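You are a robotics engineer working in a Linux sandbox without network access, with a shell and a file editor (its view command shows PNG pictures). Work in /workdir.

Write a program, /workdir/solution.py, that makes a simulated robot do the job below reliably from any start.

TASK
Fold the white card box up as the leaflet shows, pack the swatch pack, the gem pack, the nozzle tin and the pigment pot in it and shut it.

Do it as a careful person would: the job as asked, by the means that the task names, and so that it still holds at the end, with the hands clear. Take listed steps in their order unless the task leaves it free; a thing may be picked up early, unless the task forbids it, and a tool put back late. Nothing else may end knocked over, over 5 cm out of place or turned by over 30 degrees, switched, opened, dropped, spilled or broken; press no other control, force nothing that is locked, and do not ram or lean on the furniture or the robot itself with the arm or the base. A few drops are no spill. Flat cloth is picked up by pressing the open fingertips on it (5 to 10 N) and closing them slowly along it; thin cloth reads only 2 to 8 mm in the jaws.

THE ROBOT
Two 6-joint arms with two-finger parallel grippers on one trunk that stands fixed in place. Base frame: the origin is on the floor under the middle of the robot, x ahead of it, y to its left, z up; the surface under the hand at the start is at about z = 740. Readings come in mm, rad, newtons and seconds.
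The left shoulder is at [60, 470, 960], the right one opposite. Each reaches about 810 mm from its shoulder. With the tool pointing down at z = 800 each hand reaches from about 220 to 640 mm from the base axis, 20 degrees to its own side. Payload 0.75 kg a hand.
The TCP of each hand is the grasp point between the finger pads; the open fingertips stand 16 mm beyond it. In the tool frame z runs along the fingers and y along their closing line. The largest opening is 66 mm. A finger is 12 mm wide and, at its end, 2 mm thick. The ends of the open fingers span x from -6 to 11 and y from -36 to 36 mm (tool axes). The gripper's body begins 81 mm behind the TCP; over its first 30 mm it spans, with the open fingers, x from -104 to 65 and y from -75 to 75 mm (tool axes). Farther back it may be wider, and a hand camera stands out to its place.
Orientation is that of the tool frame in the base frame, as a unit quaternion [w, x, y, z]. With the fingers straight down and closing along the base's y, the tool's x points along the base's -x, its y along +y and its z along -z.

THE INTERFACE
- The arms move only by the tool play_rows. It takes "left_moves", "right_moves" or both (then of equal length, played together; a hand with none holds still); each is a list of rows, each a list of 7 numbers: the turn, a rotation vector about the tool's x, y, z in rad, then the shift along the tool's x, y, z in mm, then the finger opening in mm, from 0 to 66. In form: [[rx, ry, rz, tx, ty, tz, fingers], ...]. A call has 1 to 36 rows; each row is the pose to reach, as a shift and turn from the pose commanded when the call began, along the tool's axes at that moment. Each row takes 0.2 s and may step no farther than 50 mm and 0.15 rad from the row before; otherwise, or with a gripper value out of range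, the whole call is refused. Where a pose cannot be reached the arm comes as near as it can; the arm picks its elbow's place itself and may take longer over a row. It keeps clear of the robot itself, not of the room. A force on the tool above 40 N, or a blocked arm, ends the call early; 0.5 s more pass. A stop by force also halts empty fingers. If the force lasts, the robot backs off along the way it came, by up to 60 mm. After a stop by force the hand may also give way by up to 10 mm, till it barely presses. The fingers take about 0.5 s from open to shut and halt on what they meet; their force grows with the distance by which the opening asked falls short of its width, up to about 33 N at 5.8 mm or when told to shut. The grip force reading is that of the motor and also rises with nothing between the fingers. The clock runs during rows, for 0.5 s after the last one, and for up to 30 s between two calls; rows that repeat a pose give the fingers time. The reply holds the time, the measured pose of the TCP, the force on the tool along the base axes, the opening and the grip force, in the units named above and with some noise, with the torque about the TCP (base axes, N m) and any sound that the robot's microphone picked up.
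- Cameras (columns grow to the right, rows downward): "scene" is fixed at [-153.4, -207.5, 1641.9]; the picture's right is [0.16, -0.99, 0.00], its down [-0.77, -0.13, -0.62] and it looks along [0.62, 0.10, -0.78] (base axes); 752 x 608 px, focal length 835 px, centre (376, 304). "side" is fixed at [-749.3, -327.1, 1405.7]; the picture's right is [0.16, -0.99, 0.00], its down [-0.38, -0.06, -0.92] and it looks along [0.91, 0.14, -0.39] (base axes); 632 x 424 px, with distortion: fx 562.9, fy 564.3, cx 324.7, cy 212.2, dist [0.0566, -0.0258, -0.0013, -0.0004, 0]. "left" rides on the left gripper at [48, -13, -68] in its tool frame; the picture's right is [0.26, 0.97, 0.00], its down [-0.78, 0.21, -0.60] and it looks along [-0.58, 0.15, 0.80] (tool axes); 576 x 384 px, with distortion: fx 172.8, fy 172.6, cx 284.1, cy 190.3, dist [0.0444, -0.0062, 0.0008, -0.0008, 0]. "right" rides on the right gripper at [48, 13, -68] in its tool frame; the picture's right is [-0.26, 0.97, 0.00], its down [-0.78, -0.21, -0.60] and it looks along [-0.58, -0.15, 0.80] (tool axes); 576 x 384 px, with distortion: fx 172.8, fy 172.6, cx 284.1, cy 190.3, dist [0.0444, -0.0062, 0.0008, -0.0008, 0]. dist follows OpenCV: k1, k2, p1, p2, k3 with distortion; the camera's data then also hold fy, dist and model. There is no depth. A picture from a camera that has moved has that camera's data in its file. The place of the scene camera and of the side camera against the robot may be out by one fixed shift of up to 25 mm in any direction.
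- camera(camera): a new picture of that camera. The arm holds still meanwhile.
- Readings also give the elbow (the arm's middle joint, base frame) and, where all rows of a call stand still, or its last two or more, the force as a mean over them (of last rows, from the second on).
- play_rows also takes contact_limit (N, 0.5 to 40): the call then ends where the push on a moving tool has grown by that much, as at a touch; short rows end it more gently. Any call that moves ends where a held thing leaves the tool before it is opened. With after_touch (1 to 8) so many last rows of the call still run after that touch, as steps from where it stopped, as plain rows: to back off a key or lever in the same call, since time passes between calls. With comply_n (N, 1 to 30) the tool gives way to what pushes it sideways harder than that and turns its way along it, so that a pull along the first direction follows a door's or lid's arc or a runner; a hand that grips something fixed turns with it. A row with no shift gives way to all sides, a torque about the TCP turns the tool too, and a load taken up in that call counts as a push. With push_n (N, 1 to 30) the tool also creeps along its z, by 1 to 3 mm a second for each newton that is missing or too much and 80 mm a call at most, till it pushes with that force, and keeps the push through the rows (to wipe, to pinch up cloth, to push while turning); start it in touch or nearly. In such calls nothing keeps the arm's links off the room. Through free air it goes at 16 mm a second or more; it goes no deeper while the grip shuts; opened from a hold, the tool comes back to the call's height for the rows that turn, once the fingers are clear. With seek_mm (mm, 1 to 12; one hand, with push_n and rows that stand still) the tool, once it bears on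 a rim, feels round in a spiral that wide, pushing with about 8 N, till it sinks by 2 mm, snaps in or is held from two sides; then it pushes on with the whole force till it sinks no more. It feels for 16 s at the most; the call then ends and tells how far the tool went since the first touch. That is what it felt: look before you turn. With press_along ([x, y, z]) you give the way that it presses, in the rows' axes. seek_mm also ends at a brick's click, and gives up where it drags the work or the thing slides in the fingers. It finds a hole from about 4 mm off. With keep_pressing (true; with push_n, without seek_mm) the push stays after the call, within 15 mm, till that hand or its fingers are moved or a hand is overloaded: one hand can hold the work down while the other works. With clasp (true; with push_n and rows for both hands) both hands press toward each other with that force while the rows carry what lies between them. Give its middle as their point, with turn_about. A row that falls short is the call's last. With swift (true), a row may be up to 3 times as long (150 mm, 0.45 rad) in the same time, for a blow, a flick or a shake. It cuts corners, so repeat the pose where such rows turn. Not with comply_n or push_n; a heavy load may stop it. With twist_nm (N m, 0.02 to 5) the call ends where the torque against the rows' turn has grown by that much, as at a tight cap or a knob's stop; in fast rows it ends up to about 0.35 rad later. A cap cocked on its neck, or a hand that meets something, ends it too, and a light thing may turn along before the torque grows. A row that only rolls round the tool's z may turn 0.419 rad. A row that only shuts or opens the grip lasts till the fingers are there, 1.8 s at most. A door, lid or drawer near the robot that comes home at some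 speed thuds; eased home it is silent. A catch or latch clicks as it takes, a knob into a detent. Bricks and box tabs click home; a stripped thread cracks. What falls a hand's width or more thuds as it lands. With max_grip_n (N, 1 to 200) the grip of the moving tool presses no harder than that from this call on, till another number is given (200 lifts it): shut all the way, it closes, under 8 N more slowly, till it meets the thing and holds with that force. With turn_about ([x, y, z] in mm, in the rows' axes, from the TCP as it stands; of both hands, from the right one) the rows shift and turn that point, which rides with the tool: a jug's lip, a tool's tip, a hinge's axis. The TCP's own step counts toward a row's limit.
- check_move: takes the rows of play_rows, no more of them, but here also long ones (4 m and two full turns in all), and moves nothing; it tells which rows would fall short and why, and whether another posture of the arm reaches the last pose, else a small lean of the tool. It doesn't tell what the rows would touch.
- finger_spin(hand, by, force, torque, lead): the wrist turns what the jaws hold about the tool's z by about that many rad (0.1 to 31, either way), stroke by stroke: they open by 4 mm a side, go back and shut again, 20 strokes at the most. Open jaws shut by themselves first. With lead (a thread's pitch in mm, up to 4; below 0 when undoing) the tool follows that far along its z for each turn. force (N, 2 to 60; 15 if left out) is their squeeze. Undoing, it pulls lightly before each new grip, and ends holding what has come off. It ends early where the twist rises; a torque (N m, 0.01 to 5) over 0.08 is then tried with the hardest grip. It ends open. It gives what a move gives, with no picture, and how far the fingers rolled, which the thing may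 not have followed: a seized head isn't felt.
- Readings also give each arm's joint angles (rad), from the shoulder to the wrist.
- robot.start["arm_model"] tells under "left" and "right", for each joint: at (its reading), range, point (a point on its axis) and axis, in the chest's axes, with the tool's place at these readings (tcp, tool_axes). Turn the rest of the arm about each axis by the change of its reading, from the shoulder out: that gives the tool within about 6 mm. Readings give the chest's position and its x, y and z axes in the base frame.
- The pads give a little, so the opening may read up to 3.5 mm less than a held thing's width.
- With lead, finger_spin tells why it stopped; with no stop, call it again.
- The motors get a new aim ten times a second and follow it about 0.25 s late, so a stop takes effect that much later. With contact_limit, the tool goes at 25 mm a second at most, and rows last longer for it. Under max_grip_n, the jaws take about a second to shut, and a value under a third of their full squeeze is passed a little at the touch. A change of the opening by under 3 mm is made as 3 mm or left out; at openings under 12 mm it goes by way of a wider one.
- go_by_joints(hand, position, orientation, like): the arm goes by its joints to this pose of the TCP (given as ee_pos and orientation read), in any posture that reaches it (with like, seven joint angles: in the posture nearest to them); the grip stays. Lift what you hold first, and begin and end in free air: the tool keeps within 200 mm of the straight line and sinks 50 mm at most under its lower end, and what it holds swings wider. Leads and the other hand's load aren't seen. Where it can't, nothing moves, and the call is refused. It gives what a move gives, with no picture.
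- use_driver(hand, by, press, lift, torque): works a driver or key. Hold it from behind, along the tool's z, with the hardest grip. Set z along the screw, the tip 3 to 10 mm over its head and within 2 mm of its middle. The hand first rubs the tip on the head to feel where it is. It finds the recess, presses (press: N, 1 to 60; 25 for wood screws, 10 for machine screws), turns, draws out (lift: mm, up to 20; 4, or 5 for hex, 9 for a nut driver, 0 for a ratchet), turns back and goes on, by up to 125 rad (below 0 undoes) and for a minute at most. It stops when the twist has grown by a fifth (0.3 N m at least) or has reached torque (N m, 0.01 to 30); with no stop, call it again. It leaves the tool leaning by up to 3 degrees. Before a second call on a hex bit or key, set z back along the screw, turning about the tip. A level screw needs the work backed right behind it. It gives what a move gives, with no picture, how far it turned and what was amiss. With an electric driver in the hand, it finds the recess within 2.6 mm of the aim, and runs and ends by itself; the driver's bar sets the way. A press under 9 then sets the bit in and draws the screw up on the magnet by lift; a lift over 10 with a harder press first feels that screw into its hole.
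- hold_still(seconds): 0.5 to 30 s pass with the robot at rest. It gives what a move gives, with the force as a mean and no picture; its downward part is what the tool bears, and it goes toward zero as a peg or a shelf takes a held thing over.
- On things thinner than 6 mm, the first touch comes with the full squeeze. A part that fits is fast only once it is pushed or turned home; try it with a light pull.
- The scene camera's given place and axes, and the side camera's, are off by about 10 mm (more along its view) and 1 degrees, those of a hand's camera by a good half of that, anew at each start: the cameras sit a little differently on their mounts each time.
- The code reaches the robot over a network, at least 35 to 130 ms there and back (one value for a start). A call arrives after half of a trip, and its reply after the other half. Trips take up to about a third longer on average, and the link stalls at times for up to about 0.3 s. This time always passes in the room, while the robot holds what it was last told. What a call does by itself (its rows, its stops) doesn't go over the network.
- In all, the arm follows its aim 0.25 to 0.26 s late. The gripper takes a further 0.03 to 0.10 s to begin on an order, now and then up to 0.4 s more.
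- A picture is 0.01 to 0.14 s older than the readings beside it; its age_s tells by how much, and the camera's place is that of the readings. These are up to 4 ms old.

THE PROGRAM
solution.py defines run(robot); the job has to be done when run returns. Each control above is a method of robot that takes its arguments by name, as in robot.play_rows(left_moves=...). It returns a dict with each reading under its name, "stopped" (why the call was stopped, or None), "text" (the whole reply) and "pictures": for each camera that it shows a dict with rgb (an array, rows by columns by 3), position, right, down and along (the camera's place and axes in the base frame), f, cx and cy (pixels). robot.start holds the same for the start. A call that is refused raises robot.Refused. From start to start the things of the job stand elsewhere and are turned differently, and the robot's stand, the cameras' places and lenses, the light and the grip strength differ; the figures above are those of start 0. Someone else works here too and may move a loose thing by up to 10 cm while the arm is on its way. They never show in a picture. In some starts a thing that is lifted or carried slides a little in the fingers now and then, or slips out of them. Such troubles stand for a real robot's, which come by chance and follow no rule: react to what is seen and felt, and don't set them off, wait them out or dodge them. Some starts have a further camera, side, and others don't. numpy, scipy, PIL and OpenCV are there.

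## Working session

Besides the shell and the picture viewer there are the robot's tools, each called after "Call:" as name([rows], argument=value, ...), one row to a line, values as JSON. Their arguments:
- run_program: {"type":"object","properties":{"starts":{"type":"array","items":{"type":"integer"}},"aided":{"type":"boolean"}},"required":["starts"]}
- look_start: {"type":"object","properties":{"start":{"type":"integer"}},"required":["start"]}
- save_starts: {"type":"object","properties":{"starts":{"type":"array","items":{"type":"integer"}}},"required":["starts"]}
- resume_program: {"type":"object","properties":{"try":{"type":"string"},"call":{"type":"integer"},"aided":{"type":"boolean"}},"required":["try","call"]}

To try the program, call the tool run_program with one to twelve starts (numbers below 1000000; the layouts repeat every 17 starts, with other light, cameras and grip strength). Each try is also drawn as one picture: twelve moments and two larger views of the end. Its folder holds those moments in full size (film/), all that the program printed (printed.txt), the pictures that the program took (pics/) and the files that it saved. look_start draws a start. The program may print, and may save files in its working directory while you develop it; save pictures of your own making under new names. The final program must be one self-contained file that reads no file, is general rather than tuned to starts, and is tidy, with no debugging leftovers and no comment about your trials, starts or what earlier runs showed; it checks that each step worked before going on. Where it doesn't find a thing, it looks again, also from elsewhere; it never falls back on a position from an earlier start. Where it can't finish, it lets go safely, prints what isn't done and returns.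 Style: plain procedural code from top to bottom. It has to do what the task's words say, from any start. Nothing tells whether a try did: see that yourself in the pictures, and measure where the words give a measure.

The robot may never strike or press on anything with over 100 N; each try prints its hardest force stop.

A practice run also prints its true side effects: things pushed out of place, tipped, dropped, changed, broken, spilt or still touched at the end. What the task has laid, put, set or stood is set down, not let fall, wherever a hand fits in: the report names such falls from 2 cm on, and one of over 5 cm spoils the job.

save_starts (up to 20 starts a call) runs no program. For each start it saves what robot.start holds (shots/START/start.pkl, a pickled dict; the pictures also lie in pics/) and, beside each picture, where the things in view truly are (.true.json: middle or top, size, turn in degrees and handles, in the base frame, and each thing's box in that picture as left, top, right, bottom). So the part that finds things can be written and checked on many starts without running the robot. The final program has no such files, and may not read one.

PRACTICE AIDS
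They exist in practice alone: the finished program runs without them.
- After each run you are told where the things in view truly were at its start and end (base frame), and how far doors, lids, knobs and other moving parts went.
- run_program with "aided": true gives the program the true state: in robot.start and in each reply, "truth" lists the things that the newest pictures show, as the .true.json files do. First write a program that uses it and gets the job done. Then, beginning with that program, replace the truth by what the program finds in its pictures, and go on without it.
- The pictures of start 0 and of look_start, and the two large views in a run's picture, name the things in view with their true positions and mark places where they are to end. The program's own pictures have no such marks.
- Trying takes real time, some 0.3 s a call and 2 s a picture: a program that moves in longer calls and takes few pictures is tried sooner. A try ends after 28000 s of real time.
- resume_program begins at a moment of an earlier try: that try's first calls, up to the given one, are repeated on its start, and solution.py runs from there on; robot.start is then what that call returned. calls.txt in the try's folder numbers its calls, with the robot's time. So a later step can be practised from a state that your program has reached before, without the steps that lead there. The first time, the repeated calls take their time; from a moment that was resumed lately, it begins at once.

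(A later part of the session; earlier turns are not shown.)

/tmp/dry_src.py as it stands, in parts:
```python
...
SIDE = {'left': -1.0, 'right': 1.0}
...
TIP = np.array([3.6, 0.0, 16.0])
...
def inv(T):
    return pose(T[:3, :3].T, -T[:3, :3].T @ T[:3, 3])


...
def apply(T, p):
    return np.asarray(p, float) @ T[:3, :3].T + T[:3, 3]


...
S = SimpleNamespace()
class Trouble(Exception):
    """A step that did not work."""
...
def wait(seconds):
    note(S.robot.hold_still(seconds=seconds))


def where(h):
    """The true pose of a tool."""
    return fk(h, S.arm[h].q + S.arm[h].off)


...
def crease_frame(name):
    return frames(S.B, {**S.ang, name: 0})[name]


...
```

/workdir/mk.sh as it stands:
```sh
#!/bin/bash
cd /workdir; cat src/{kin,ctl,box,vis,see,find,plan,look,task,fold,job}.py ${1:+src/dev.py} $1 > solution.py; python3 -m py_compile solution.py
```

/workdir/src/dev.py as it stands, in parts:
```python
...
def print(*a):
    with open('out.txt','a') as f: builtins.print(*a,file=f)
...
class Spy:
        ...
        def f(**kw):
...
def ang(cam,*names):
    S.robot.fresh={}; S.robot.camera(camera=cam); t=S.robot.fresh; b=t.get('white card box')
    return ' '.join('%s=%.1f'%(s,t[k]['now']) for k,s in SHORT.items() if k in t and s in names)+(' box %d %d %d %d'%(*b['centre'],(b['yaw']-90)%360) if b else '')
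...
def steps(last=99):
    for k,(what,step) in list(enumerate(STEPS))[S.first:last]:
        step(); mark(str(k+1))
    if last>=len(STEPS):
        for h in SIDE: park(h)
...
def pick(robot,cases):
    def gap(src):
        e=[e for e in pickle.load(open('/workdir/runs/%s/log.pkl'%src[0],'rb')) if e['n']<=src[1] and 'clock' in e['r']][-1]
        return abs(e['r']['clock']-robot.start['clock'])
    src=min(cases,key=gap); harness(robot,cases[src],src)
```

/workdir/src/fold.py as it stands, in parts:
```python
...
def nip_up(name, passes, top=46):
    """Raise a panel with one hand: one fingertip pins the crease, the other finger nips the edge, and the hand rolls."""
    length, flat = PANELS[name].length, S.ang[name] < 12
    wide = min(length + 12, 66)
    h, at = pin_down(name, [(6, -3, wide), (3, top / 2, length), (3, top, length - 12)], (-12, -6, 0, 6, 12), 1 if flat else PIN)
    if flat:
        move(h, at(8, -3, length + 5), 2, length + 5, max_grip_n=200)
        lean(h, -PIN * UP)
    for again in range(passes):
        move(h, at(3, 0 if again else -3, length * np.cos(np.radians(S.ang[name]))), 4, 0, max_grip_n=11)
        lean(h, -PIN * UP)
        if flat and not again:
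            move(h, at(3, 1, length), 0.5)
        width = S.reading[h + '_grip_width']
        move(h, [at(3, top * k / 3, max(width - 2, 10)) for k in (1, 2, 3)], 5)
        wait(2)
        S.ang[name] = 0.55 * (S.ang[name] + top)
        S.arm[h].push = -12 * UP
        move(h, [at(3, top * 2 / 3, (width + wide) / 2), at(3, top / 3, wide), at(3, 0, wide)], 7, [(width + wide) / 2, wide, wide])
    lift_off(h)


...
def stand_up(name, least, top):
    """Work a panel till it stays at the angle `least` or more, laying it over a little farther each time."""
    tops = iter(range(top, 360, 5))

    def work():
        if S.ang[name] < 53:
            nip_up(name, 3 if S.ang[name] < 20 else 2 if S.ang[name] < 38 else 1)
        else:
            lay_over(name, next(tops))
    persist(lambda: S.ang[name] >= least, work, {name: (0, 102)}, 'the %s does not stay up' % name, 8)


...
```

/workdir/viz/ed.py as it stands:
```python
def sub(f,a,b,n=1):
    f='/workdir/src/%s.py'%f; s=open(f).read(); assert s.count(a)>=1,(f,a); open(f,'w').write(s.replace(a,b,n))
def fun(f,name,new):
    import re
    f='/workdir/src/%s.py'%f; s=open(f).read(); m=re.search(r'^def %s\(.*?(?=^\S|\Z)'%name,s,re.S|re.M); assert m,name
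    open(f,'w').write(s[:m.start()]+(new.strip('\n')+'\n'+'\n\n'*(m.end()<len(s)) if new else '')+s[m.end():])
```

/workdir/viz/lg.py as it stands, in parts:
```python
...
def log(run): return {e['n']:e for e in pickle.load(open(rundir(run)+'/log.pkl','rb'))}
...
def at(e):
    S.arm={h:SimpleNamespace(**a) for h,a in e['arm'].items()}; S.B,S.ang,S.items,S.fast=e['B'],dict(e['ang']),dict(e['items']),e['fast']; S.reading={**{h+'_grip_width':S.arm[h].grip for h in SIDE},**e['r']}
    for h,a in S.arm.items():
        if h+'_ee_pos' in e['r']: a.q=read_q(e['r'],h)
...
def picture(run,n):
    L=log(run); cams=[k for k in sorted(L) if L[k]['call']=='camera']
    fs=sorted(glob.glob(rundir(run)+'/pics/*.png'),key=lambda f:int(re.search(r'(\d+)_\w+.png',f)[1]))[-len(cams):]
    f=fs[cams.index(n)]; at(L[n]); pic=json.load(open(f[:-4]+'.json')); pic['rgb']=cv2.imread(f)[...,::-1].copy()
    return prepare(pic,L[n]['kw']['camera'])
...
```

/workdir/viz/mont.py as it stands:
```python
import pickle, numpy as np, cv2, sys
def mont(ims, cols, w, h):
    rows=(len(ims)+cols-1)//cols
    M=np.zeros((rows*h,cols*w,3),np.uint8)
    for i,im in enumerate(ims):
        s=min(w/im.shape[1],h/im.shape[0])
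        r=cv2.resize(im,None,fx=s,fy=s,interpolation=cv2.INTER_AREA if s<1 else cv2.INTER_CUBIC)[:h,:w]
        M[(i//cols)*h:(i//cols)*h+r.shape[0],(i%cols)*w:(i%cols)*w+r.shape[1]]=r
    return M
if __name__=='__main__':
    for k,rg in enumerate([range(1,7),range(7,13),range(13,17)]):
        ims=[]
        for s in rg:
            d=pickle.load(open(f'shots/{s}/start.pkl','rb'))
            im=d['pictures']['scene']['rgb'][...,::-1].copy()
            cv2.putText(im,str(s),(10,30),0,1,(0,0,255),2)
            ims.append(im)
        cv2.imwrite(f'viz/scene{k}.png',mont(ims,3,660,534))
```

```bash
cd /workdir && python3 viz/lg.py 071_start8 203 214 right | cut -c1-200; ./out.sh 071_start39 347 | cut -c1-1800; ./out.sh 071_start26 5 | cut -c1-1500;  ./out.sh 071_start8 3 | cut -c1-1500
```

```text
203 wait<nip_up<work<attem |r -52,-91,3 miss 1.3,7.0,-15.7 F 2,2,15 w0.0/0 f20 
204 move<nip_up<work |r -54,-118,4 miss -0.1,-1.7,1.4 F -4,4,7 w64.8/66 f0 
205 move<nip_up<work |r -54,-110,5 miss -0.1,-2.7,1.6 F -2,-2,5 w44.8/0 f2 
206 lean<nip_up<work |r -54,-110,4 miss -0.2,-2.2,1.2 F -3,1,14 w32.5/0 f4 
207 move<nip_up<work |r -54,-93,4 miss -0.7,0.5,-9.9 F 4,-4,13 w0.0/0 f0 
208 wait<nip_up<work<attem |r -54,-93,4 miss -0.8,0.8,-10.0 F 3,-5,15 w0.0/0 f0 
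209 move<nip_up<work |r -55,-119,4 miss -1.1,-2.5,1.3 F -4,3,9 w65.2/66 f0 
210 move<nip_up<work |r -54,-106,4 miss -0.8,-2.1,0.9 F -0,-3,12 w39.5/0 f0 
211 lean<nip_up<work |r -54,-105,4 miss -0.3,-0.6,0.9 F 6,-10,16 w35.0/0 f9 
212 move<nip_up<work |r -53,-103,9 miss 0.4,-9.2,-6.0 F -3,4,1 w37.5/0 f0 
213 set_grip<let_go<attemp |r -53,-103,9 miss 0.3,0.3,0.3 F -6,5,0 w47.5/48 f0 
214 move<lift_off<let_go<a |r -49,-107,26 miss 4.1,-3.6,11.6 F 3,-2,-4 w47.5/48 f0 
##### 071_start39
S2@33 [33] slide_leg  [33] carry_item gem pack hover l ['-4,2:0'] to 500,302,740 ##42 !! row 3 (left hand): the held thing left the tool -> 484,-49,106  [55] carry_item gem pack hover l ['-3,2:0'] to 500,302,740 [71] carry_item nozzle tin hover l ['-3,-0'] to 308,278,740 -> 414,-2,95  [107] slide_leg -> 402,5,92 
 res 0.5,0.7,1.5,1.2,1.1,1.4,0.7,0.3,1.4,1.1,1.4,1.5,1.2,2.0,0.9,1.1,0.5,1.4,1.0 z739.2
S3@147 [147] nip_up S+ 3 -> n2 408,-1,92 S+=0 [179] nip_up S+ 3 -> n2 407,-2,92 S+=70 [211] lay_over S+ 155 -> n2 412,-3,91 S+=79 [228] lay_over S+ 160 -> n2 419,-1,91 S+=84 F+=0/-5 B+=0/-5 [244] nip_up S- 3 [244] slide_leg -> 410,-8,88 F+=0/-5 B+=0/-5 [264] slide_leg -> 405,-8,87 F+=0/-5 B+=0/-5 -> n2 404,-11,86 S-=68 F+=0/-5 B+=0/-5 [313] lay_over S- 155 -> n2 401,-9,86 S-=82 F+=0/-5 B+=0/-5
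S4@329 [329] fold_ear F+ -> n2 402,-9,86 S+=77 F+=90 B+=0/-5 [348] fold_ear F- -> n2 402,-9,86 S-=74 F-=92 B+=0/-5 [367] fold_ear B+ -> n2 401,-10,86 S+=77 B+=90 [388] fold_ear B- -> n2 402,-10,86 S-=68 B-=93
S5@411 [411] raise_front  [411] nip_up in 1 32 -> 404,-13,86 -> n2 403,-12,86 fw=52 top=-20/1 in=32/15 [452] lay_over S+ 93 -> n2 407,-12,85 S+=85 fw=56/51 top=-21/1 in=29/15 [468] lay_over S- 93 !! something is in the way of the right hand -> n2 427,-13,86 S-=82 top=-17/1 in=31/15 [479] lock_front  [479] slide_leg -> 410,4,90  [501] slide_leg -> 405,3,90  #544 click -> 406,5,90 S+=89 S-=89 fw=90
S7@719 [719] carry_item swatch pack hover l ['-4,3:1'] to 379,-21,742 -> 414,5,89 [739] carry_item gem pack hover l ['-5,3:2'] to 445,-28,742 -> 413,5,89 [763] carry_item nozzle tin [766] seek_item nozzle tin [766] overview hover l ['-3,0'] to 446,34,742 -> 413,5,89 [799] carry_item pigment pot hover l ['-4,2'] to 382,42,742 -> 414,5,89
##### 071_start26
S5@373 [373] raise_front  [373] nip_up in 1 32 -> 387,-7,86 in=13 -> n2 388,-10,86 fw=50 in=16 [415] lay_over S- 93 -> n2 392,-10,88 S-=79 B-=81 top=-4/1 [432] lock_front  !! the inner wall does not go down past the ears -> n2 395,-13,87 top=0/6 in=45/40 [456] lock_front  #483 click -> 395,-13,87 S+=89 S-=89 fw=90 top=85 in=94
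##### 071_start8
S3@102 [102] nip_up S+ 3 -> n2 405,4,93 S+=62 [133] lay_over S+ 155 -> n2 408,3,92 S+=79 [152] lay_over S+ 160 -> n2 414,1,92 S+=84 F+=0/-4 B+=0/-4 [169] nip_up S- 3 [169] slide_leg -> 405,-8,87 ##212 !! row 3 (right hand): FORCE 40 N -> n2 385,-8,86 S-=0 [222] nip_up S- 3 -> n2 381,-10,87 S-=36 [253] nip_up S- 2 -> n2 378,-13,88 S-=73 [274] lay_over S- 155 -> n2 372,-13,88 S-=80
```

```bash
cd /workdir && cat > viz/nips.py <<'E'
exec(open('/workdir/viz/lg.py').read().split("if __name__")[0])
import os
for d in sorted(sum([glob.glob('/workdir/runs/%s*'%p) for p in sys.argv[1:]],[])):
    run=os.path.basename(d); L=log(run); ns=sorted(L); txt=open(d+'/out.txt').read()
    for m in re.finditer(r'\[(\d+)\] nip_up (\S+) (\d)',txt):
        n0=int(m[1]); rest=txt[m.end():]; a=re.search(r'look\[(\d+)\][^\n]*? %s=(-?\d+)/'%re.escape(m[2]),rest)
        if not a or m[2]=='in': continue
        ws=[n for n in ns if n0<n<int(a[1]) and L[n]['by'][-2:]==['nip_up','wait']]
        s=''
        for n in ws:
            at(L[n]); h=min(SIDE,key=lambda h:where(h)[2,3]); f=lambda k:'%.0f'%L[k]['r'][h+'_grip_width']
            s+=' | %s>%s>%s f%.0f z%.0f'%(f(n-3) if n==ws[0] else '',f(n-2),f(n),L[n]['r'][h+'_finger_force'],apply(inv(S.B)@where(h),TIP)[2])
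        bad='##' in rest[:a.start()]
        if m[3]=='3': print(run[:3],run[9:],n0,m[2],s,'=>',a[2],'STOP'*bad)
E
python3 viz/nips.py 069 071 066 | awk '{print}' | sort -k4,4 | cut -c1-130 | grep -E ' S[+-] '
```

```text
066 10 189 S+  | 58>58>49 f9 z21 | >47>46 f10 z20 | >36>17 f9 z9 => 61 
066 11 146 S+  | 52>52>50 f10 z24 | >47>45 f10 z22 | >35>12 f9 z9 => 64 
066 2 92 S+  | 54>54>50 f10 z21 | >47>46 f9 z20 | >42>39 f9 z18 => 44 
066 4 158 S+  | 54>53>50 f9 z22 | >47>45 f9 z21 | >24>16 f9 z9 => 63 
066 6 123 S+  | 54>54>50 f9 z22 | >47>45 f9 z21 | >36>11 f9 z8 => 66 
066 7 121 S+  | 50>50>50 f9 z20 | >47>45 f10 z18 | >33>14 f10 z6 => 64 
069 11 149 S+  | 50>50>50 f9 z24 | >48>46 f9 z22 | >29>16 f10 z11 => 62 
069 13 84 S+  | 56>56>50 f9 z22 | >48>46 f9 z21 | >36>3 f9 z5 => 70 
069 14 143 S+  | 57>57>50 f9 z23 | >48>45 f10 z22 | >39>13 f10 z10 => 64 
069 15 111 S+  | 54>54>48 f8 z21 | >41>3 f12 z5 | >32>3 f14 z5 => 71 STOP
069 15 92 S+  => 13 STOP
069 34 126 S+  | 54>54>50 f9 z23 | >48>46 f9 z22 | >42>3 f11 z6 => 71 
069 4 143 S+  | 38>14>0 f5 z3 | >37>0 f26 z3 | >33>0 f6 z3 => 1 
069 4 174 S+  | 52>51>50 f9 z22 | >47>45 f9 z20 | >37>5 f10 z5 => 69 
071 1 164 S+  | 55>55>50 f11 z21 | >47>46 f10 z20 | >34>9 f10 z6 => 67 
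071 20 114 S+  | 50>50>50 f9 z22 | >47>45 f10 z21 | >36>16 f13 z10 => 63 
071 26 129 S+  | 54>53>50 f9 z22 | >47>45 f8 z21 | >33>14 f11 z9 => 63 
071 39 147 S+  | 57>57>0 f20 z4 | >20>0 f0 z2 | >26>0 f20 z2 => 1 
071 39 179 S+  | 51>50>50 f10 z22 | >47>45 f10 z20 | >30>6 f9 z5 => 71 
071 8 102 S+  | 50>50>50 f9 z22 | >48>46 f10 z21 | >32>17 f9 z10 => 62 
066 10 248 S-  | 51>51>50 f9 z22 | >46>45 f10 z21 | >32>19 f9 z11 => 61 
066 11 203 S-  | 49>48>0 f0 z5 | >40>0 f21 z5 | >30>0 f6 z5 => 60 
066 11 249 S-  | 46>46>0 f7 z5 | >44>0 f3 z5 | >42>0 f23 z5 => 0 
066 11 280 S-  | 44>44>0 f19 z4 | >43>0 f0 z4 | >45>44 f9 z25 => 39 
066 2 148 S-  | 46>45>45 f9 z24 | >47>47 f10 z21 | >40>22 f9 z12 => 58 
066 4 220 S-  | 51>51>50 f10 z22 | >47>46 f11 z21 | >34>12 f8 z8 => 65 
066 6 179 S-  | 49>48>48 f9 z23 | >47>45 f10 z21 | >32>9 f9 z8 => 67 
066 7 163 S-  | 52>52>50 f9 z23 | >47>46 f9 z22 | >34>20 f9 z12 => 60 
069 11 243 S-  | 48>46>0 f21 z5 | >47>0 f26 z5 | >48>0 f2 z5 => 6 
069 11 323 S-  | 49>49>49 f9 z24 | >46>44 f10 z22 | >25>10 f9 z9 => 65 
069 13 143 S-  | 51>50>49 f9 z22 | >47>47 f12 z22 | >34>25 f9 z35 => 44 STOP
069 14 202 S-  | 37>10>0 f13 z4 | >30>0 f26 z4 | >34>0 f26 z4 => 2 
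069 14 258 S-  | 49>49>49 f9 z24 | >47>45 f10 z22 | >36>19 f8 z12 => 60 
069 15 159 S-  | 49>49>0 f23 z2 | >47>0 f10 z2 | >36>0 f20 z2 => -1 
069 15 229 S-  | 50>49>49 f9 z22 | >47>45 f9 z20 | >36>16 f9 z9 => 62 
069 34 186 S-  | 51>50>49 f10 z24 | >47>46 f10 z22 | >35>22 f9 z13 => 58 
069 4 235 S-  | 48>48>48 f9 z23 | >46>45 f11 z20 | >31>12 f9 z8 => 65 
071 1 212 S-  | 55>55>49 f10 z23 | >47>46 f9 z21 | >41>39 f9 z19 => 44 
071 20 162 S-  | 52>51>50 f10 z21 | >47>46 f11 z20 | >39>22 f9 z11 => 57 
071 26 198 S-  | 51>50>49 f9 z24 | >47>45 f10 z22 | >34>16 f8 z11 => 62 
071 39 244 S-  | 50>49>49 f10 z23 | >47>46 f11 z21 | >27>2 f21 z4 => 67 
071 8 169 S-  | 47>47>0 f20 z3 | >32>0 f0 z4 => -1 STOP
071 8 222 S-  | 46>45>0 f0 z4 | >46>46 f10 z24 | >47>46 f10 z21 => 36 
```

```bash
cd /workdir && cat > viz/nips2.py <<'E'
exec(open('/workdir/viz/lg.py').read().split("if __name__")[0])
import os
rows=[]
for d in sorted(sum([glob.glob('/workdir/runs/%s*'%p) for p in sys.argv[1:]],[])):
    run=os.path.basename(d); L=log(run); ns=sorted(L); txt=open(d+'/out.txt').read()
    for m in re.finditer(r'\[(\d+)\] nip_up (S\S) 3',txt):
        n0=int(m[1]); ws=[n for n in ns if n0<n and L[n]['by'][-2:]==['nip_up','wait']]
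        n=ws[0]; at(L[n]); h=min(SIDE,key=lambda h:where(h)[2,3]); name={'S+':'right side','S-':'left side'}[m[2]]
        cam=max(k for k in ns if k<n and L[k]['call']=='camera'); b=[t for t in L[cam]['r']['truth'] if t['name']=='white card box']
        s=''
        for k in (n-6,n-5,n-4,n-3,n-2):
            at(L[k]); F=inv(crease_frame(name)); T=F@where(h); w=L[k]['r'][h+'_grip_width']
            tips=sorted([apply(T,TIP+[0,sg*w/2,0]) for sg in (1,-1)],key=lambda p:p[0])
            s+=' |%5.1f,%4.1f %4.1f,%4.1f F%3.0f,%2.0f'%(tips[0][0],tips[0][2]+1.5,tips[1][0],tips[1][2]+1.5,*(F[:3,:3]@L[k]['r'][h+'_wrist_force'])[[0,2]])
        rows.append((L[n]['r'][h+'_grip_width']>30,m[2],'%s:%-2s %s %s'%(run[:3],run[9:],h[0],s)))
for r in sorted(rows): print('ok ' if r[0] else 'BAD',r[1],r[2])
E
python3 viz/nips2.py 069 071 066
```

```text
BAD S+ 069:4  r  | -8.0, 6.4 49.7, 3.2 F  3, 1 | -8.1, 5.5 49.6, 2.4 F  2,19 |  0.6, 4.6 49.3, 2.1 F -4,18 | 10.5, 3.9 48.8, 2.2 F  4,22 | 19.4, 2.7 33.6, 3.0 F  2,15
BAD S+ 071:39 l  | -7.9, 2.4 49.9,-0.4 F  4, 2 | -7.9, 2.2 49.9,-0.5 F  4,19 | -7.7, 2.2 49.6,-0.7 F -5,15 | -7.6, 2.2 49.7,-0.7 F -4,15 | -7.6, 2.4 49.5, 2.9 F -1,18
BAD S- 066:11 l  | -5.4, 6.7 52.5, 3.9 F 10,-2 | -5.5, 6.4 52.8, 4.0 F  8,16 |  0.0, 6.5 51.5, 4.0 F -5,18 |  2.7, 6.3 51.4, 4.2 F  7,21 |  2.1, 6.2 50.5, 7.2 F  8,16
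BAD S- 066:11 l  | -6.0, 6.4 51.6, 3.7 F  6,-2 | -5.9, 6.2 52.0, 3.8 F -1,16 |  3.6, 6.1 51.5, 3.8 F  2,20 |  5.6, 6.0 51.2, 3.8 F  1,17 |  4.4, 6.2 50.0, 6.8 F 10,15
BAD S- 066:11 l  | -8.7, 6.5 49.8, 3.4 F  6,-3 | -9.2, 5.9 49.7, 3.0 F  3,13 |  0.0, 5.2 48.7, 2.9 F  0,16 |  4.2, 4.9 48.4, 2.7 F  5,21 |  3.2, 5.7 47.2, 6.4 F  5,17
BAD S- 069:11 l  | -6.6, 6.7 51.6, 3.8 F  8,-1 | -6.8, 6.2 51.5, 3.8 F  4,18 | -2.8, 6.4 47.7, 3.9 F -5,21 |  0.1, 6.1 47.7, 3.9 F  1,18 |  0.8, 6.3 47.3, 7.0 F  6,20
BAD S- 069:14 r  | -7.6, 8.6 49.9, 5.6 F -1,-2 | -8.0, 6.8 49.2, 4.2 F -7,17 |  0.1, 6.4 48.3, 4.4 F -6,20 |  9.9, 5.9 47.2, 4.5 F -1,18 | 21.5, 4.1 31.1, 4.3 F  5,16
BAD S- 069:15 l  | -7.5, 3.1 50.6, 0.2 F  8,-2 | -7.7, 2.8 50.5, 0.0 F  0,14 |  0.0, 2.9 50.5, 0.3 F -1,18 |  1.8, 2.8 50.5, 0.2 F  6,21 |  1.4, 2.9 50.0, 3.9 F  7,16
BAD S- 071:8  r  | -4.9, 5.1 53.8, 2.1 F  9,-0 | -6.6, 4.1 52.3, 1.2 F  7,16 |  3.9, 4.0 51.3, 1.4 F -1,17 |  5.9, 3.8 51.3, 1.3 F -2,17 |  4.6, 4.0 49.6, 4.5 F  9,17
BAD S- 071:8  r  | -7.5, 5.2 50.7, 2.0 F 10,-2 | -7.8, 4.1 50.6, 1.4 F  9,16 |  0.9, 3.9 49.3, 1.4 F  4,21 |  2.2, 3.8 49.1, 1.5 F -3,17 |  1.4, 4.2 48.2, 4.8 F  7,18
ok  S+ 066:10 r  | -8.3, 2.3 50.4,-0.6 F  3, 3 | -8.8, 2.3 49.9,-0.7 F  2,20 | -8.7, 2.3 49.8,-0.8 F -5,16 | -8.6, 2.4 49.8,-0.7 F -5,16 | -8.5, 2.4 49.7, 3.0 F  3,20
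ok  S+ 066:11 r  | -6.6, 4.6 52.2, 1.7 F  4, 5 | -6.8, 4.4 52.0, 1.5 F  4,20 | -4.2, 4.5 49.9, 1.6 F -2,19 | -2.0, 4.5 50.0, 1.7 F -1,20 | -2.2, 4.5 49.6, 4.9 F  4,20
ok  S+ 066:2  r  | -6.9, 2.6 51.3,-0.4 F  6, 4 | -7.2, 2.3 51.1,-0.5 F  3,18 | -4.7, 2.3 49.9,-0.5 F -3,19 | -3.9, 2.4 50.2,-0.4 F -4,16 | -4.2, 2.3 49.9, 2.8 F  3,18
ok  S+ 066:4  r  | -4.4, 3.2 54.6, 0.4 F  5, 5 | -4.8, 2.8 54.3, 0.2 F  5,26 | -0.1, 3.0 53.9, 0.3 F  1,17 |  0.6, 3.1 54.0, 0.4 F  2,16 |  0.4, 3.1 53.5, 4.2 F  6,27
ok  S+ 066:6  l  | -5.4, 2.8 53.1,-0.1 F  4, 4 | -5.7, 2.5 52.9,-0.3 F  5,21 | -2.7, 2.4 51.9,-0.3 F -0,16 | -1.9, 2.4 51.9,-0.4 F -1,16 | -1.9, 2.6 51.9, 3.5 F  4,20
ok  S+ 066:7  l  | -8.4, 1.9 50.0,-1.0 F  2, 2 | -8.7, 1.8 49.8,-1.1 F  2,19 | -1.4, 1.6 49.7,-1.1 F -1,18 | -0.6, 1.6 49.7,-1.0 F -0,19 | -0.6, 1.5 49.8, 2.1 F  5,19
ok  S+ 069:11 r  | -5.8, 4.5 52.8, 1.6 F  6, 8 | -6.0, 4.3 52.5, 1.4 F  5,23 | -3.3, 4.4 50.2, 1.5 F -1,21 |  0.0, 4.3 50.1, 1.6 F  0,22 | -0.1, 4.3 50.1, 4.9 F  3,21
ok  S+ 069:13 l  | -7.4, 3.2 50.0, 0.4 F  3, 3 | -7.7, 3.2 49.7, 0.2 F  3,19 | -6.7, 3.2 49.5, 0.0 F -4,17 | -6.7, 3.2 49.5,-0.1 F -4,17 | -7.0, 3.2 49.1, 3.7 F  2,19
ok  S+ 069:14 l  | -7.9, 3.3 50.6, 0.3 F  4, 4 | -8.2, 3.3 50.3, 0.4 F  1,20 | -6.6, 3.4 50.3, 0.0 F -6,16 | -6.6, 3.4 50.3,-0.1 F -5,16 | -6.5, 3.5 50.0, 4.0 F  2,18
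ok  S+ 069:15 l  | -5.0, 9.4 60.9, 6.2 F -1, 2 | -3.5, 3.1 62.5, 0.0 F  2,10 | -3.4, 2.8 62.5,-0.1 F -0,25 | -1.5, 2.6 52.6, 0.2 F  5,25 | -1.5, 2.6 52.2, 0.3 F  6,26
ok  S+ 069:15 l  | -5.0, 9.4 60.9, 6.2 F -1, 2 | -3.5, 3.1 62.5, 0.0 F  2,10 | -3.4, 2.8 62.5,-0.1 F -0,25 | -1.5, 2.6 52.6, 0.2 F  5,25 | -1.5, 2.6 52.2, 0.3 F  6,26
ok  S+ 069:34 l  | -7.5, 3.5 50.5, 0.6 F  5, 4 | -8.0, 3.4 49.9, 0.4 F  4,20 | -4.0, 3.6 50.1, 0.5 F -1,20 | -3.9, 3.5 50.0, 0.5 F -2,18 | -3.9, 3.7 49.7, 4.4 F  4,18
ok  S+ 069:4  r  | -7.5, 3.5 51.1, 0.5 F  5, 3 | -7.8, 2.9 51.2, 0.2 F  3,21 | -1.6, 3.0 51.1, 0.4 F -1,20 | -0.3, 3.0 51.1, 0.4 F -1,18 | -0.6, 2.8 50.6, 3.9 F  6,21
ok  S+ 071:1  l  | -8.4, 3.0 49.2,-0.2 F  5, 4 | -8.4, 2.7 49.1,-0.4 F  1,18 | -6.6, 2.9 48.5,-0.5 F -8,14 | -6.4, 2.9 48.7,-0.5 F -8,13 | -6.1, 3.0 48.7, 3.3 F  4,19
ok  S+ 071:20 l  | -5.6, 3.2 53.3, 0.3 F  5, 4 | -5.5, 2.9 53.0, 0.1 F  4,20 |  1.1, 2.8 52.3, 0.2 F -0,20 |  2.0, 3.0 52.4, 0.3 F  1,19 |  1.6, 3.0 51.8, 3.8 F  5,22
ok  S+ 071:26 l  | -6.6, 3.2 52.0, 0.3 F  5, 8 | -6.7, 3.0 51.8, 0.2 F  6,22 | -3.8, 3.3 51.4, 0.5 F -2,20 | -2.3, 3.1 51.5, 0.2 F -0,20 | -1.9, 3.1 51.1, 4.1 F  5,24
ok  S+ 071:39 l  | -7.0, 2.9 51.4, 0.1 F  5, 6 | -7.1, 2.7 51.2,-0.1 F  5,21 | -4.4, 3.0 51.1, 0.0 F -3,16 |  0.1, 2.5 51.2,-0.2 F -0,19 |  0.5, 2.4 50.6, 3.3 F  5,20
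ok  S+ 071:8  l  | -8.3, 3.3 49.8, 0.4 F  3, 1 | -8.2, 2.9 49.7,-0.0 F -1,19 | -2.1, 2.6 49.3,-0.1 F -4,19 | -1.2, 2.6 49.3,-0.0 F -2,17 | -1.2, 2.8 49.3, 3.6 F  2,17
ok  S- 066:10 r  | -8.2, 4.0 50.3, 0.9 F 10,-2 | -8.5, 3.7 50.3, 1.1 F  3,15 | -1.3, 3.4 50.1, 0.9 F  3,22 | -0.8, 3.5 50.1, 1.0 F -0,19 | -1.1, 3.5 49.6, 4.7 F 11,16
ok  S- 066:2  l  | -5.1, 3.8 52.4, 0.9 F  6,-2 | -5.9, 3.8 51.6, 1.0 F -1,14 |  1.9, 3.5 51.4, 0.8 F -5,20 |  5.7, 3.4 51.7, 0.9 F  0,18 |  5.8, 3.7 51.2, 4.5 F  7,17
ok  S- 066:4  r  | -7.9, 3.9 49.8, 1.0 F  8,-2 | -8.5, 3.4 49.5, 0.7 F  5,14 | -2.8, 3.1 49.2, 0.5 F -1,16 | -1.8, 3.0 49.3, 0.4 F  3,18 | -1.5, 3.1 49.3, 3.8 F  7,18
ok  S- 066:6  l  | -6.0, 7.8 52.4, 5.3 F  5,-3 | -6.9, 6.6 51.7, 4.1 F  7,15 |  1.1, 4.3 50.1, 1.8 F  5,18 |  1.3, 4.3 49.9, 1.8 F  0,17 |  1.5, 4.5 50.0, 5.4 F 11,14
ok  S- 066:7  r  | -6.5, 3.6 52.0, 0.9 F  9,-2 | -6.8, 3.8 51.8, 1.1 F  1,14 | -1.0, 4.0 51.6, 1.5 F -0,18 | -0.1, 3.8 51.6, 1.5 F  1,19 | -0.3, 3.8 51.1, 4.6 F  8,17
ok  S- 069:11 l  | -6.7, 6.5 50.9, 3.7 F  7,-2 | -6.6, 6.5 51.3, 3.7 F  3,14 |  1.2, 6.1 50.8, 3.8 F -1,19 |  1.7, 6.0 50.9, 3.6 F  5,23 |  1.5, 6.1 50.5, 6.9 F 10,16
ok  S- 069:13 l  | -5.8, 4.3 52.9, 1.5 F  9,-2 | -6.1, 4.2 52.8, 1.4 F -4,15 |  0.3, 3.9 52.2, 1.3 F  1,18 |  1.8, 3.8 52.3, 1.4 F -5,19 |  1.6, 4.2 51.8, 5.0 F 10,17
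ok  S- 069:14 r  | -8.3, 3.8 49.2, 0.8 F  3,-2 | -7.9, 3.7 49.6, 1.0 F  3,17 | -1.4, 3.9 49.4, 1.3 F  1,22 |  0.1, 3.6 49.3, 1.1 F -0,22 | -0.3, 3.9 49.0, 4.8 F  7,17
ok  S- 069:15 l  | -8.8, 2.7 49.8,-0.3 F  8,-3 | -8.9, 2.1 49.7,-0.6 F  5,16 | -3.6, 2.2 49.3,-0.7 F -2,16 | -0.3, 2.1 49.2,-0.7 F -3,17 |  0.2, 2.3 49.2, 3.1 F  8,17
ok  S- 069:34 l  | -4.5, 5.0 53.5, 2.4 F 10,-2 | -5.3, 5.1 52.9, 2.5 F  6,14 | -2.5, 4.9 51.7, 2.3 F -9,20 |  1.0, 4.6 52.0, 2.3 F -7,19 |  1.2, 4.8 51.4, 5.7 F  9,17
ok  S- 069:4  r  | -9.5, 3.3 48.3, 0.6 F  9,-3 | -9.8, 2.7 47.5,-0.2 F  1,18 | -3.7, 2.6 47.4,-0.2 F -9,19 | -0.4, 2.4 47.4,-0.2 F  1,20 | -0.9, 2.9 47.0, 3.7 F 10,16
ok  S- 071:1  r  | -6.7, 4.6 52.1, 1.8 F  9,-3 | -6.9, 4.0 52.3, 1.5 F  9,15 | -3.3, 3.8 51.8, 1.3 F  1,18 | -3.1, 3.8 51.6, 1.4 F -2,17 | -3.3, 4.0 51.5, 4.8 F  5,17
ok  S- 071:20 r  | -7.9, 2.8 50.3,-0.2 F  8,-4 | -8.8, 2.2 49.4,-0.8 F  5,13 | -5.4, 2.0 49.0,-0.9 F -6,19 | -2.4, 2.1 49.1,-0.7 F  0,16 | -2.5, 2.1 48.8, 2.7 F  9,16
ok  S- 071:26 r  | -7.6, 5.2 50.0, 2.4 F  9,-1 | -7.7, 5.1 50.0, 2.3 F  0,15 | -1.6, 5.0 49.9, 2.4 F -4,18 | -0.7, 5.0 49.8, 2.5 F -0,18 | -0.7, 4.9 49.0, 5.8 F  9,18
ok  S- 071:39 r  | -7.7, 3.8 50.2, 0.8 F 10,-3 | -8.0, 3.3 50.2, 0.6 F  3,17 | -1.0, 3.3 49.8, 0.7 F  1,19 |  0.2, 2.9 49.7, 0.5 F  4,22 | -0.4, 3.1 49.0, 3.8 F  8,17
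```

```bash
cd /workdir && sed -i "s/if not a or m\[2\]=='in': continue/if not a: continue/; s/if m\[3\]=='3'/if m[3]=='3' or m[2]=='in'/" viz/nips.py && python3 viz/nips.py 069 071 066 | sort -k4,4 | cut -c1-110 | grep -vE ' S[+-] ' | awk '{s=$4" "$6" "$7" => "$NF; printf "%s; ", s} END{print ""}'
```

```text
W+ 48>48>42 f9 => 45; W+ 46>46>42 f10 => 61; W+ 47>47>42 f10 => 57; W+ 44>43>42 f9 => 67; W+ 46>46>42 f10 => 62; W+ 50>50>0 f10 => 8; W+ 50>50>41 f9 => 62; W+ 47>46>42 f9 => 61; W+ 50>48>42 f9 => 65; W+ 51>50>42 f10 => 62; W+ 46>45>42 f8 => 64; W+ 48>48>42 f10 => 44; W+ 47>47>42 f10 => 46; W+ 49>49>42 f9 => 62; W+ 48>48>42 f10 => 65; W+ 49>48>42 f10 => 64; W- 47>46>42 f9 => 57; W- 47>46>42 f9 => 59; W- 46>45>42 f10 => 59; W- 50>50>0 f0 => 42; W- 49>48>42 f9 => 59; W- 45>44>42 f9 => 63; W- 47>47>42 f10 => 60; W- 48>48>0 f3 => 41; W- 51>51>0 f12 => 37; W- 47>47>0 f23 => 40; W- 47>46>41 f10 => 60; W- 50>49>42 f10 => 46; W- 49>48>42 f9 => 57; W- 44>44>0 f21 => 43; W- 44>44>42 f10 => 60; flap 52>51>41 f9 => 54; flap 47>47>42 f9 => 62; flap 47>47>42 f9 => 46; flap 46>45>42 f8 => 63; flap 44>44>42 f9 => 62; flap 50>50>42 f9 => 74; flap 47>47>42 f9 => 62; flap 48>48>42 f9 => 64; flap 45>45>42 f9 => 65; flap 50>50>42 f9 => 116; flap 44>44>42 f9 => 44; flap 48>48>42 f10 => 46; flap 46>46>42 f9 => 62; flap 46>46>42 f10 => 65; flap 44>44>42 f9 => 62; in 57>57>54 f10 => 7; in 52>51>50 f10 => 15; in 55>55>53 f8 => 31; in 57>57>54 f10 => 11; in 52>52>51 f10 => 13; in 55>54>54 f9 => 10; in 53>53>52 f9 => 11; in 50>50>48 f9 => 17; in 52>52>51 f9 => 17; in 55>55>54 f9 => 13; in 57>57>53 f9 => STOP; in 58>58>54 f9 => 34; in 53>53>52 f9 => 17; in 52>52>51 f10 => 25; in 51>51>49 f9 => 13; in 51>51>50 f10 => 32; in 54>54>53 f9 => 31; 
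```

```bash
cd /workdir && cat > /tmp/e.py <<'E'
exec(open('/workdir/viz/ed.py').read())
sub('fold','''        wait(2)
        S.ang[name] = 0.55 * (S.ang[name] + top)
''','''        wait(2)
        if flat and not again and S.reading[h + '_grip_width'] < length / 2:
            raise Trouble('the jaws have lost the edge of the ' + name)
        S.ang[name] = 0.55 * (S.ang[name] + top)
''')
sub('fold',"'the %s does not stay up' % name, 8)","'the %s does not stay up' % name, 11)")
E
python3 /tmp/e.py; cat > src/expB.py <<'E'
def run(robot): pick(robot,{('071_start20',546):lambda: steps(5)})
E
./mk.sh src/expB.py
```

```text
(no output)
```

Call:
resume_program(try="071_start20", call=546, aided=true)

```text
start 20: the program ran to its end; ended at 1602 s after 207 calls; force stops 1, the hardest at 43 N; side effects: swatch pack was let fall 4 cm into its place; picture: runs/073_start20/film.png
truly, at the start (base frame, mm): white card box middle [378.0, -55.0, 741.0], turned 147.0 degrees; swatch pack middle [516.0, 157.0, 750.0], turned 5.0 degrees; white card box inside top [377.0, -57.0, 743.0], turned 147.0 degrees; gem pack middle [369.0, 270.0, 750.0], turned 121.0 degrees; nozzle tin middle [338.0, 360.0, 750.0], turned 124.0 degrees; pigment pot middle [506.0, 284.0, 751.0], turned -110.0 degrees; white card box right side middle [282.0, 6.0, 741.0], turned to -0.0 degrees (shut 90.0, open 0.0); white card box right back ear middle [227.0, -81.0, 741.0], turned to 0.0 degrees (shut 90.0, open 0.0); white card box back wall middle [322.0, -142.0, 741.0], turned to -0.0 degrees (shut 90.0, open 0.0); white card box right front ear middle [338.0, 92.0, 741.0], turned to -0.0 degrees (shut 90.0, open 0.0); white card box right lid wing middle [181.0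, -173.0, 741.0], turned to 0.0 degrees (shut 90.0, open 0.0); white card box front wall middle [433.0, 32.0, 741.0], turned to -0.0 degrees (shut 90.0, open 0.0); white card box lid middle [269.0, -225.0, 741.0], turned to -0.0 degrees (shut 90.0, open 0.0); white card box wall top middle [449.0, 57.0, 741.0], turned to -0.0 degrees (shut 90.0, open 0.0); white card box left side middle [473.0, -116.0, 741.0], turned to -0.0 degrees (shut 90.0, open 0.0); white card box left back ear middle [418.0, -203.0, 741.0], turned to 0.0 degrees (shut 90.0, open 0.0)
truly, at the end (base frame, mm): white card box middle [403.0, -16.0, 742.0], turned 172.0 degrees; swatch pack middle [559.0, 273.0, 750.0], turned 44.0 degrees; white card box inside top [403.0, -18.0, 743.0], turned 172.0 degrees; gem pack middle [369.0, 270.0, 750.0], turned 121.0 degrees; nozzle tin middle [338.0, 360.0, 750.0], turned 124.0 degrees; pigment pot middle [506.0, 284.0, 751.0], turned -110.0 degrees; white card box right back ear middle [331.0, -84.0, 772.0], turned to 82.9 degrees (shut 90.0, open 0.0); white card box right side middle [313.0, -3.0, 768.0], turned to 80.5 degrees (shut 90.0, open 0.0); white card box left back ear middle [452.0, -102.0, 771.0], turned to 79.6 degrees (shut 90.0, open 0.0); white card box inner wall middle [415.0, 73.0, 804.0], turned to 76.5 degrees (shut 90.0, open 0.0); white card box back wall middle [388.0, -118.0, 742.0], turned to 0.0 degrees (shut 90.0, open 0.0); white card box right lid wing middle [273.0, -204.0, 742.0], turned to 0.2 degrees (shut 90.0, open 0.0); white card box right front ear middle [352.0, 66.0, 772.0], turned to 87.4 degrees (shut 90.0, open 0.0); white card box lid middle [375.0, -216.0, 742.0], turned to -0.0 degrees (shut 90.0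, open 0.0); white card box left side middle [491.0, -29.0, 768.0], turned to 84.2 degrees (shut 90.0, open 0.0); white card box wall top middle [418.0, 94.0, 786.0], turned to 18.1 degrees (shut 90.0, open 0.0)
truly, parts that move: white card box right side turns from 90 (shut) to 0 (open) degrees: -0 at the start, -0 to 92.2 on the way, 80.5 at the end; white card box right back ear turns from 90 (shut) to 0 (open) degrees: 0 at the start, 0 to 83.3 on the way, 82.9 at the end; white card box back wall turns from 90 (shut) to 0 (open) degrees: -0 at the start, -1.1 to 3.5 on the way, 0 at the end; white card box right front ear turns from 90 (shut) to 0 (open) degrees: -0 at the start, -0 to 131 on the way, 87.4 at the end; white card box right lid wing turns from 90 (shut) to 0 (open) degrees: 0 at the start, 0 to 0.2 on the way, 0.2 at the end; white card box front wall turns from 90 (shut) to 0 (open) degrees: -0 at the start, -0 to 90.8 on the way, 51.5 at the end; white card box lid turns from 90 (shut) to 0 (open) degrees: -0 at the start, -0.1 to -0 on the way, -0 at the end; white card box wall top turns from 90 (shut) to 0 (open) degrees: -0 at the start, -1.2 to 75.1 on the way, 18.1 at the end
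nt:1941 < steps:2057 < harness:2076
== fail call 753 t 1602
```

```bash
cd /workdir; cut -c1-250 runs/073_start20/out.txt; python3 viz/lg.py 073_start20 547 625 | cut -c1-190 | grep -v '^[0-9]* [a-z_<]* *$'
```

```text
from ('071_start20', 546) step 5
  [546] lock_front 
Trying again: the inner wall does not fold flat
    look[605] n2 400,-16,84 err -1,2,0 S+=81/80 S-=84/84 F+=91/87 F-=95/94 B+=83/83 B-=79/80 fw=37/41 top=50/43 in=69/73
  [605] lock_front 
   ## 619 stopped in row 5 (left hand): the force on the tool passed its limit at 43 N (the readings
Trying again: stopped in row 5 (left hand): the force on the tool passed its limit at 43 N (the readings are from after the stop); the commanded pose is now the measured one
    look[633] n2 403,-19,82 err -1,1,0 fw=52/52 top=31/24 in=68/77
  [633] lock_front 
Trying again: the inner wall does not fold flat
    look[692] n2 402,-15,82 err -1,2,0 F-=90/89 top=36/18 in=61/76
  [692] lock_front 
Trying again: the inner wall does not fold flat
    look[752] n2 402,-14,82 err -1,2,0 top=35/18 in=63/76
FAIL Stuck('the front wall does not lock') fold_front:1941 < steps:2057 < harness:2076
== fail call 753 t 1602
547 swing<travel<press<loc |l 382,124,327 miss 0.4,0.1,-2.9 F -1,-3,0 w65.5/66 f0 |r -32,-4,75 miss 0.1,0.1,-0.0 F -0,-1,2 w60.3/60 f0 
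548 camera right
549 move<arrive<press<lock |r -31,-3,14 miss 2.0,0.9,1.1 F -4,2,3 w60.3/60 f0 
550 settle<arrive<press<lo |r -33,-4,13 miss -0.1,-0.5,-0.4 F -4,1,2 w60.3/60 f0 
551 move<press<lock_front |r -32,-4,5 miss 0.3,-0.1,0.9 F -4,2,3 w60.3/60 f0 
552 lean<press<lock_front |r -32,-4,5 miss 0.7,-0.4,0.4 F -0,-1,17 w60.3/60 f0 
553 swing<travel<lock_fron |l 71,-15,114 miss -1.4,0.5,1.7 F 7,8,-1 w31.6/32 f0 
554 move<lock_front<attemp |l 72,-13,83 miss -0.5,1.6,0.4 F -0,-2,1 w31.6/32 f0 
555 settle<lock_front<atte |l 73,-16,82 miss 0.1,-0.4,-0.6 F -0,1,1 w31.6/32 f0 
556 move<lock_front<attemp |l 73,-15,68 miss 0.4,-0.0,-0.1 F -1,-1,2 w31.6/32 f0 
557 move<lock_front<attemp |l 74,-15,56 miss 1.2,0.5,3.7 F 0,-1,16 w32.5/32 f3 
558 move<lock_front<attemp |l 73,-15,53 miss 0.3,0.5,16.7 F 10,11,25 w33.1/32 f4 
559 move<lock_front<attemp |l 73,-16,53 miss -0.2,-1.2,22.8 F 6,7,26 w29.3/16 f26 |r -32,-5,4 miss 0.4,-1.7,0.1 F -2,2,21 w60.3/60 f0 
569 wait<lock_front<attemp |r -33,-6,4 miss -0.3,-2.0,-0.2 F -3,-0,21 w60.3/60 f0 
593 set_grip<let_go<attemp |l 76,-19,53 miss 1.8,0.0,0.4 F 0,-0,-2 w36.8/37 f0 
594 move<lift_off<let_go<a |l 74,-22,62 miss -0.5,-3.1,4.2 F -3,-2,-3 w36.8/37 f0 
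595 move<lift_off<let_go<a |l 74,-21,107 miss 0.3,-2.3,2.3 F 0,-1,-3 w36.8/37 f0 
596 set_grip<let_go<attemp |l 74,-21,108 miss 0.4,-2.2,3.5 F 1,1,-3 w36.8/37 f0 |r -32,-5,5 miss 1.3,1.0,0.3 F -4,3,4 w66.1/66 f0 
597 move<lift_off<let_go<a |l 74,-22,109 miss 0.1,-2.5,3.9 F 1,-0,-3 w36.8/37 f0 |r -33,-5,11 miss 0.5,1.5,0.3 F 5,-2,-4 w66.1/66 f0 
598 move<lift_off<let_go<a |l 74,-22,110 miss -0.2,-2.8,5.1 F -2,-3,-2 w36.8/37 f0 |r -31,-5,108 miss 2.2,1.2,0.3 F 0,0,-3 w66.1/66 f0 
599 anchor<resync<travel<p |l 75,-21,109 miss 0.9,-1.9,3.9 F -5,-5,1 w36.8/37 f0 |r -32,-5,108 miss 1.6,1.2,0.7 F 0,-1,-3 w66.1/66 f0 
600 swing<travel<park<look |l 383,123,328 miss 1.1,-0.2,-1.9 F -2,-4,2 w36.8/37 f0 |r -31,-5,111 miss 2.4,0.7,3.0 F 0,-2,-2 w66.1/66 f0 
601 anchor<resync<travel<l |r -31,-6,110 miss 2.5,0.1,2.9 F 2,-1,0 w66.1/66 f0 
602 swing<travel<look |r -86,5,207 miss 1.2,0.1,0.3 F -0,0,-3 w66.1/66 f0 
603 camera right
604 swing<travel<look |r -32,46,272 miss -0.2,0.4,0.1 F -8,3,-4 w66.1/66 f0 
605 camera right
606 swing<travel<press<loc |l 381,135,328 miss 2.2,1.2,-2.1 F -0,-2,0 w36.8/37 f0 |r -26,45,96 miss 4.6,1.5,21.9 F 1,-0,2 w26.1/26 f0 
607 swing<travel<press<loc |r -30,44,74 miss -0.1,0.2,0.3 F 1,0,2 w26.1/26 f0 
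608 camera right
609 move<arrive<press<lock |r -32,43,12 miss -1.4,-0.6,0.7 F 0,-1,2 w26.1/26 f0 
610 settle<arrive<press<lo |r -29,45,11 miss 0.8,1.5,-0.5 F 2,-0,2 w26.1/26 f0 
611 settle<arrive<press<lo |r -30,43,11 miss -0.2,-0.4,-0.9 F -1,1,1 w26.1/26 f0 
612 move<press<lock_front |r -33,44,3 miss -2.6,0.5,0.5 F -5,4,6 w26.1/26 f0 
613 lean<press<lock_front |r -32,44,3 miss -1.5,0.1,0.3 F -1,0,26 w26.1/26 f0 
614 swing<travel<lock_fron |l 114,-40,119 miss 0.7,0.2,1.8 F 1,4,1 w55.7/56 f0 
615 move<lock_front<attemp |l 113,-39,63 miss -0.3,1.3,0.1 F 0,-0,1 w55.7/56 f0 
616 move<lock_front<attemp |l 70,-41,30 miss -0.6,-1.7,5.1 F 3,3,5 w65.2/66 f0 
617 move<lock_front<attemp |l 67,-42,49 miss -0.6,-1.9,2.6 F 5,5,6 w43.8/38 f16 |r -32,43,3 miss -1.8,-1.0,0.4 F -1,-1,20 w24.9/26 f0 
618 move<lock_front<attemp |l 64,-43,52 miss -3.9,-3.5,20.8 F 13,12,21 w44.4/32 f26 |r -32,42,3 miss -2.3,-1.9,0.1 F -1,-1,21 w24.9/26 f0 
619 move<lock_front<attemp |l 62,-45,53 miss -10.6,-4.8,37.1 F 2,2,2 w54.8/14 f0 |r -32,41,3 miss -2.4,-2.4,0.4 F 0,0,4 w25.2/26 f0 
620 set_grip<let_go<attemp |l 62,-46,54 miss 0.0,-0.9,0.7 F 1,1,-1 w65.0/65 f0 |r -33,41,3 miss -2.5,-2.5,0.5 F 1,-1,3 w25.8/26 f0 
621 move<lift_off<let_go<a |l 58,-51,77 miss -3.7,-6.5,17.2 F 0,0,-3 w64.7/65 f0 
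622 move<lift_off<let_go<a |l 59,-50,121 miss -2.7,-5.1,16.9 F -1,0,-3 w64.7/65 f0 
623 set_grip<let_go<attemp |l 59,-50,123 miss -3.2,-5.5,19.3 F -0,1,-3 w64.7/65 f0 |r -32,40,4 miss 0.5,-0.7,0.7 F 3,-2,-1 w36.0/36 f0 
624 move<lift_off<let_go<a |l 59,-50,124 miss -3.1,-5.6,20.2 F 0,-0,-2 w64.7/65 f0 |r -30,38,20 miss 2.7,-2.9,10.5 F 5,-3,-3 w36.0/36 f0 
625 move<lift_off<let_go<a |l 58,-51,125 miss -3.5,-6.0,21.0 F -1,0,-2 w64.7/65 f0 |r -31,36,116 miss 1.5,-4.7,11.6 F 0,-0,-4 w36.0/36 f0 
```

```bash
cd /workdir && python3 - <<'E'
exec(open('/workdir/viz/lg.py').read().split("if __name__")[0])
L=log('073_start20')
for n in (548,603,608):
    print(n,{t['name'][15:]:round(t['now']) for t in L[n]['r']['truth'] if 'now' in t})
ims=[cv2.imread(f) for f in sorted(glob.glob('runs/073_start20/film/*.png'))[:3]]+[picture('073_start20',548)['rgb'][...,::-1],picture('073_start20',608)['rgb'][...,::-1],picture('071_start20',546)['rgb'][...,::-1]]
print(sorted(glob.glob('runs/073_start20/film/*.png')))
cv2.imwrite('viz/a.png',np.vstack([np.hstack([cv2.resize(i,(576,400)) for i in ims[k:k+3]]) for k in (0,3)]))
E
```

```text
548 {'right back ear': 83, 'left back ear': 80, 'back wall': 0, 'right side': 88, 'left side': 88, 'wall top': 70, 'inner wall': 109, 'front wall': 90, 'right front ear': 90, 'left front ear': 90}
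603 {'right back ear': 83, 'left back ear': 80, 'back wall': 0, 'right side': 80, 'left side': 84, 'inner wall': 73, 'lid': 0, 'right front ear': 87, 'left front ear': 94, 'right lid wing': 0}
608 {'right back ear': 83, 'right side': 80, 'back wall': 0, 'right front ear': 87, 'left back ear': 80, 'inner wall': 73, 'left side': 84, 'front wall': 41, 'left front ear': 94, 'wall top': 43}
['runs/073_start20/film/00_932s.png', 'runs/073_start20/film/01_984s.png', 'runs/073_start20/film/02_1037s.png', 'runs/073_start20/film/03_1093s.png', 'runs/073_start20/film/04_1151s.png', 'runs/073_start20/film/05_1213s.png', 'runs/073_start20/film/06_1285s.png', 'runs/073_start20/film/07_1353s.png', 'runs/073_start20/film/08_1427s.png', 'runs/073_start20/film/09_1504s.png', 'runs/073_start20/film/10_1584s.png', 'runs/073_start20/film/11_1602s.png']
```

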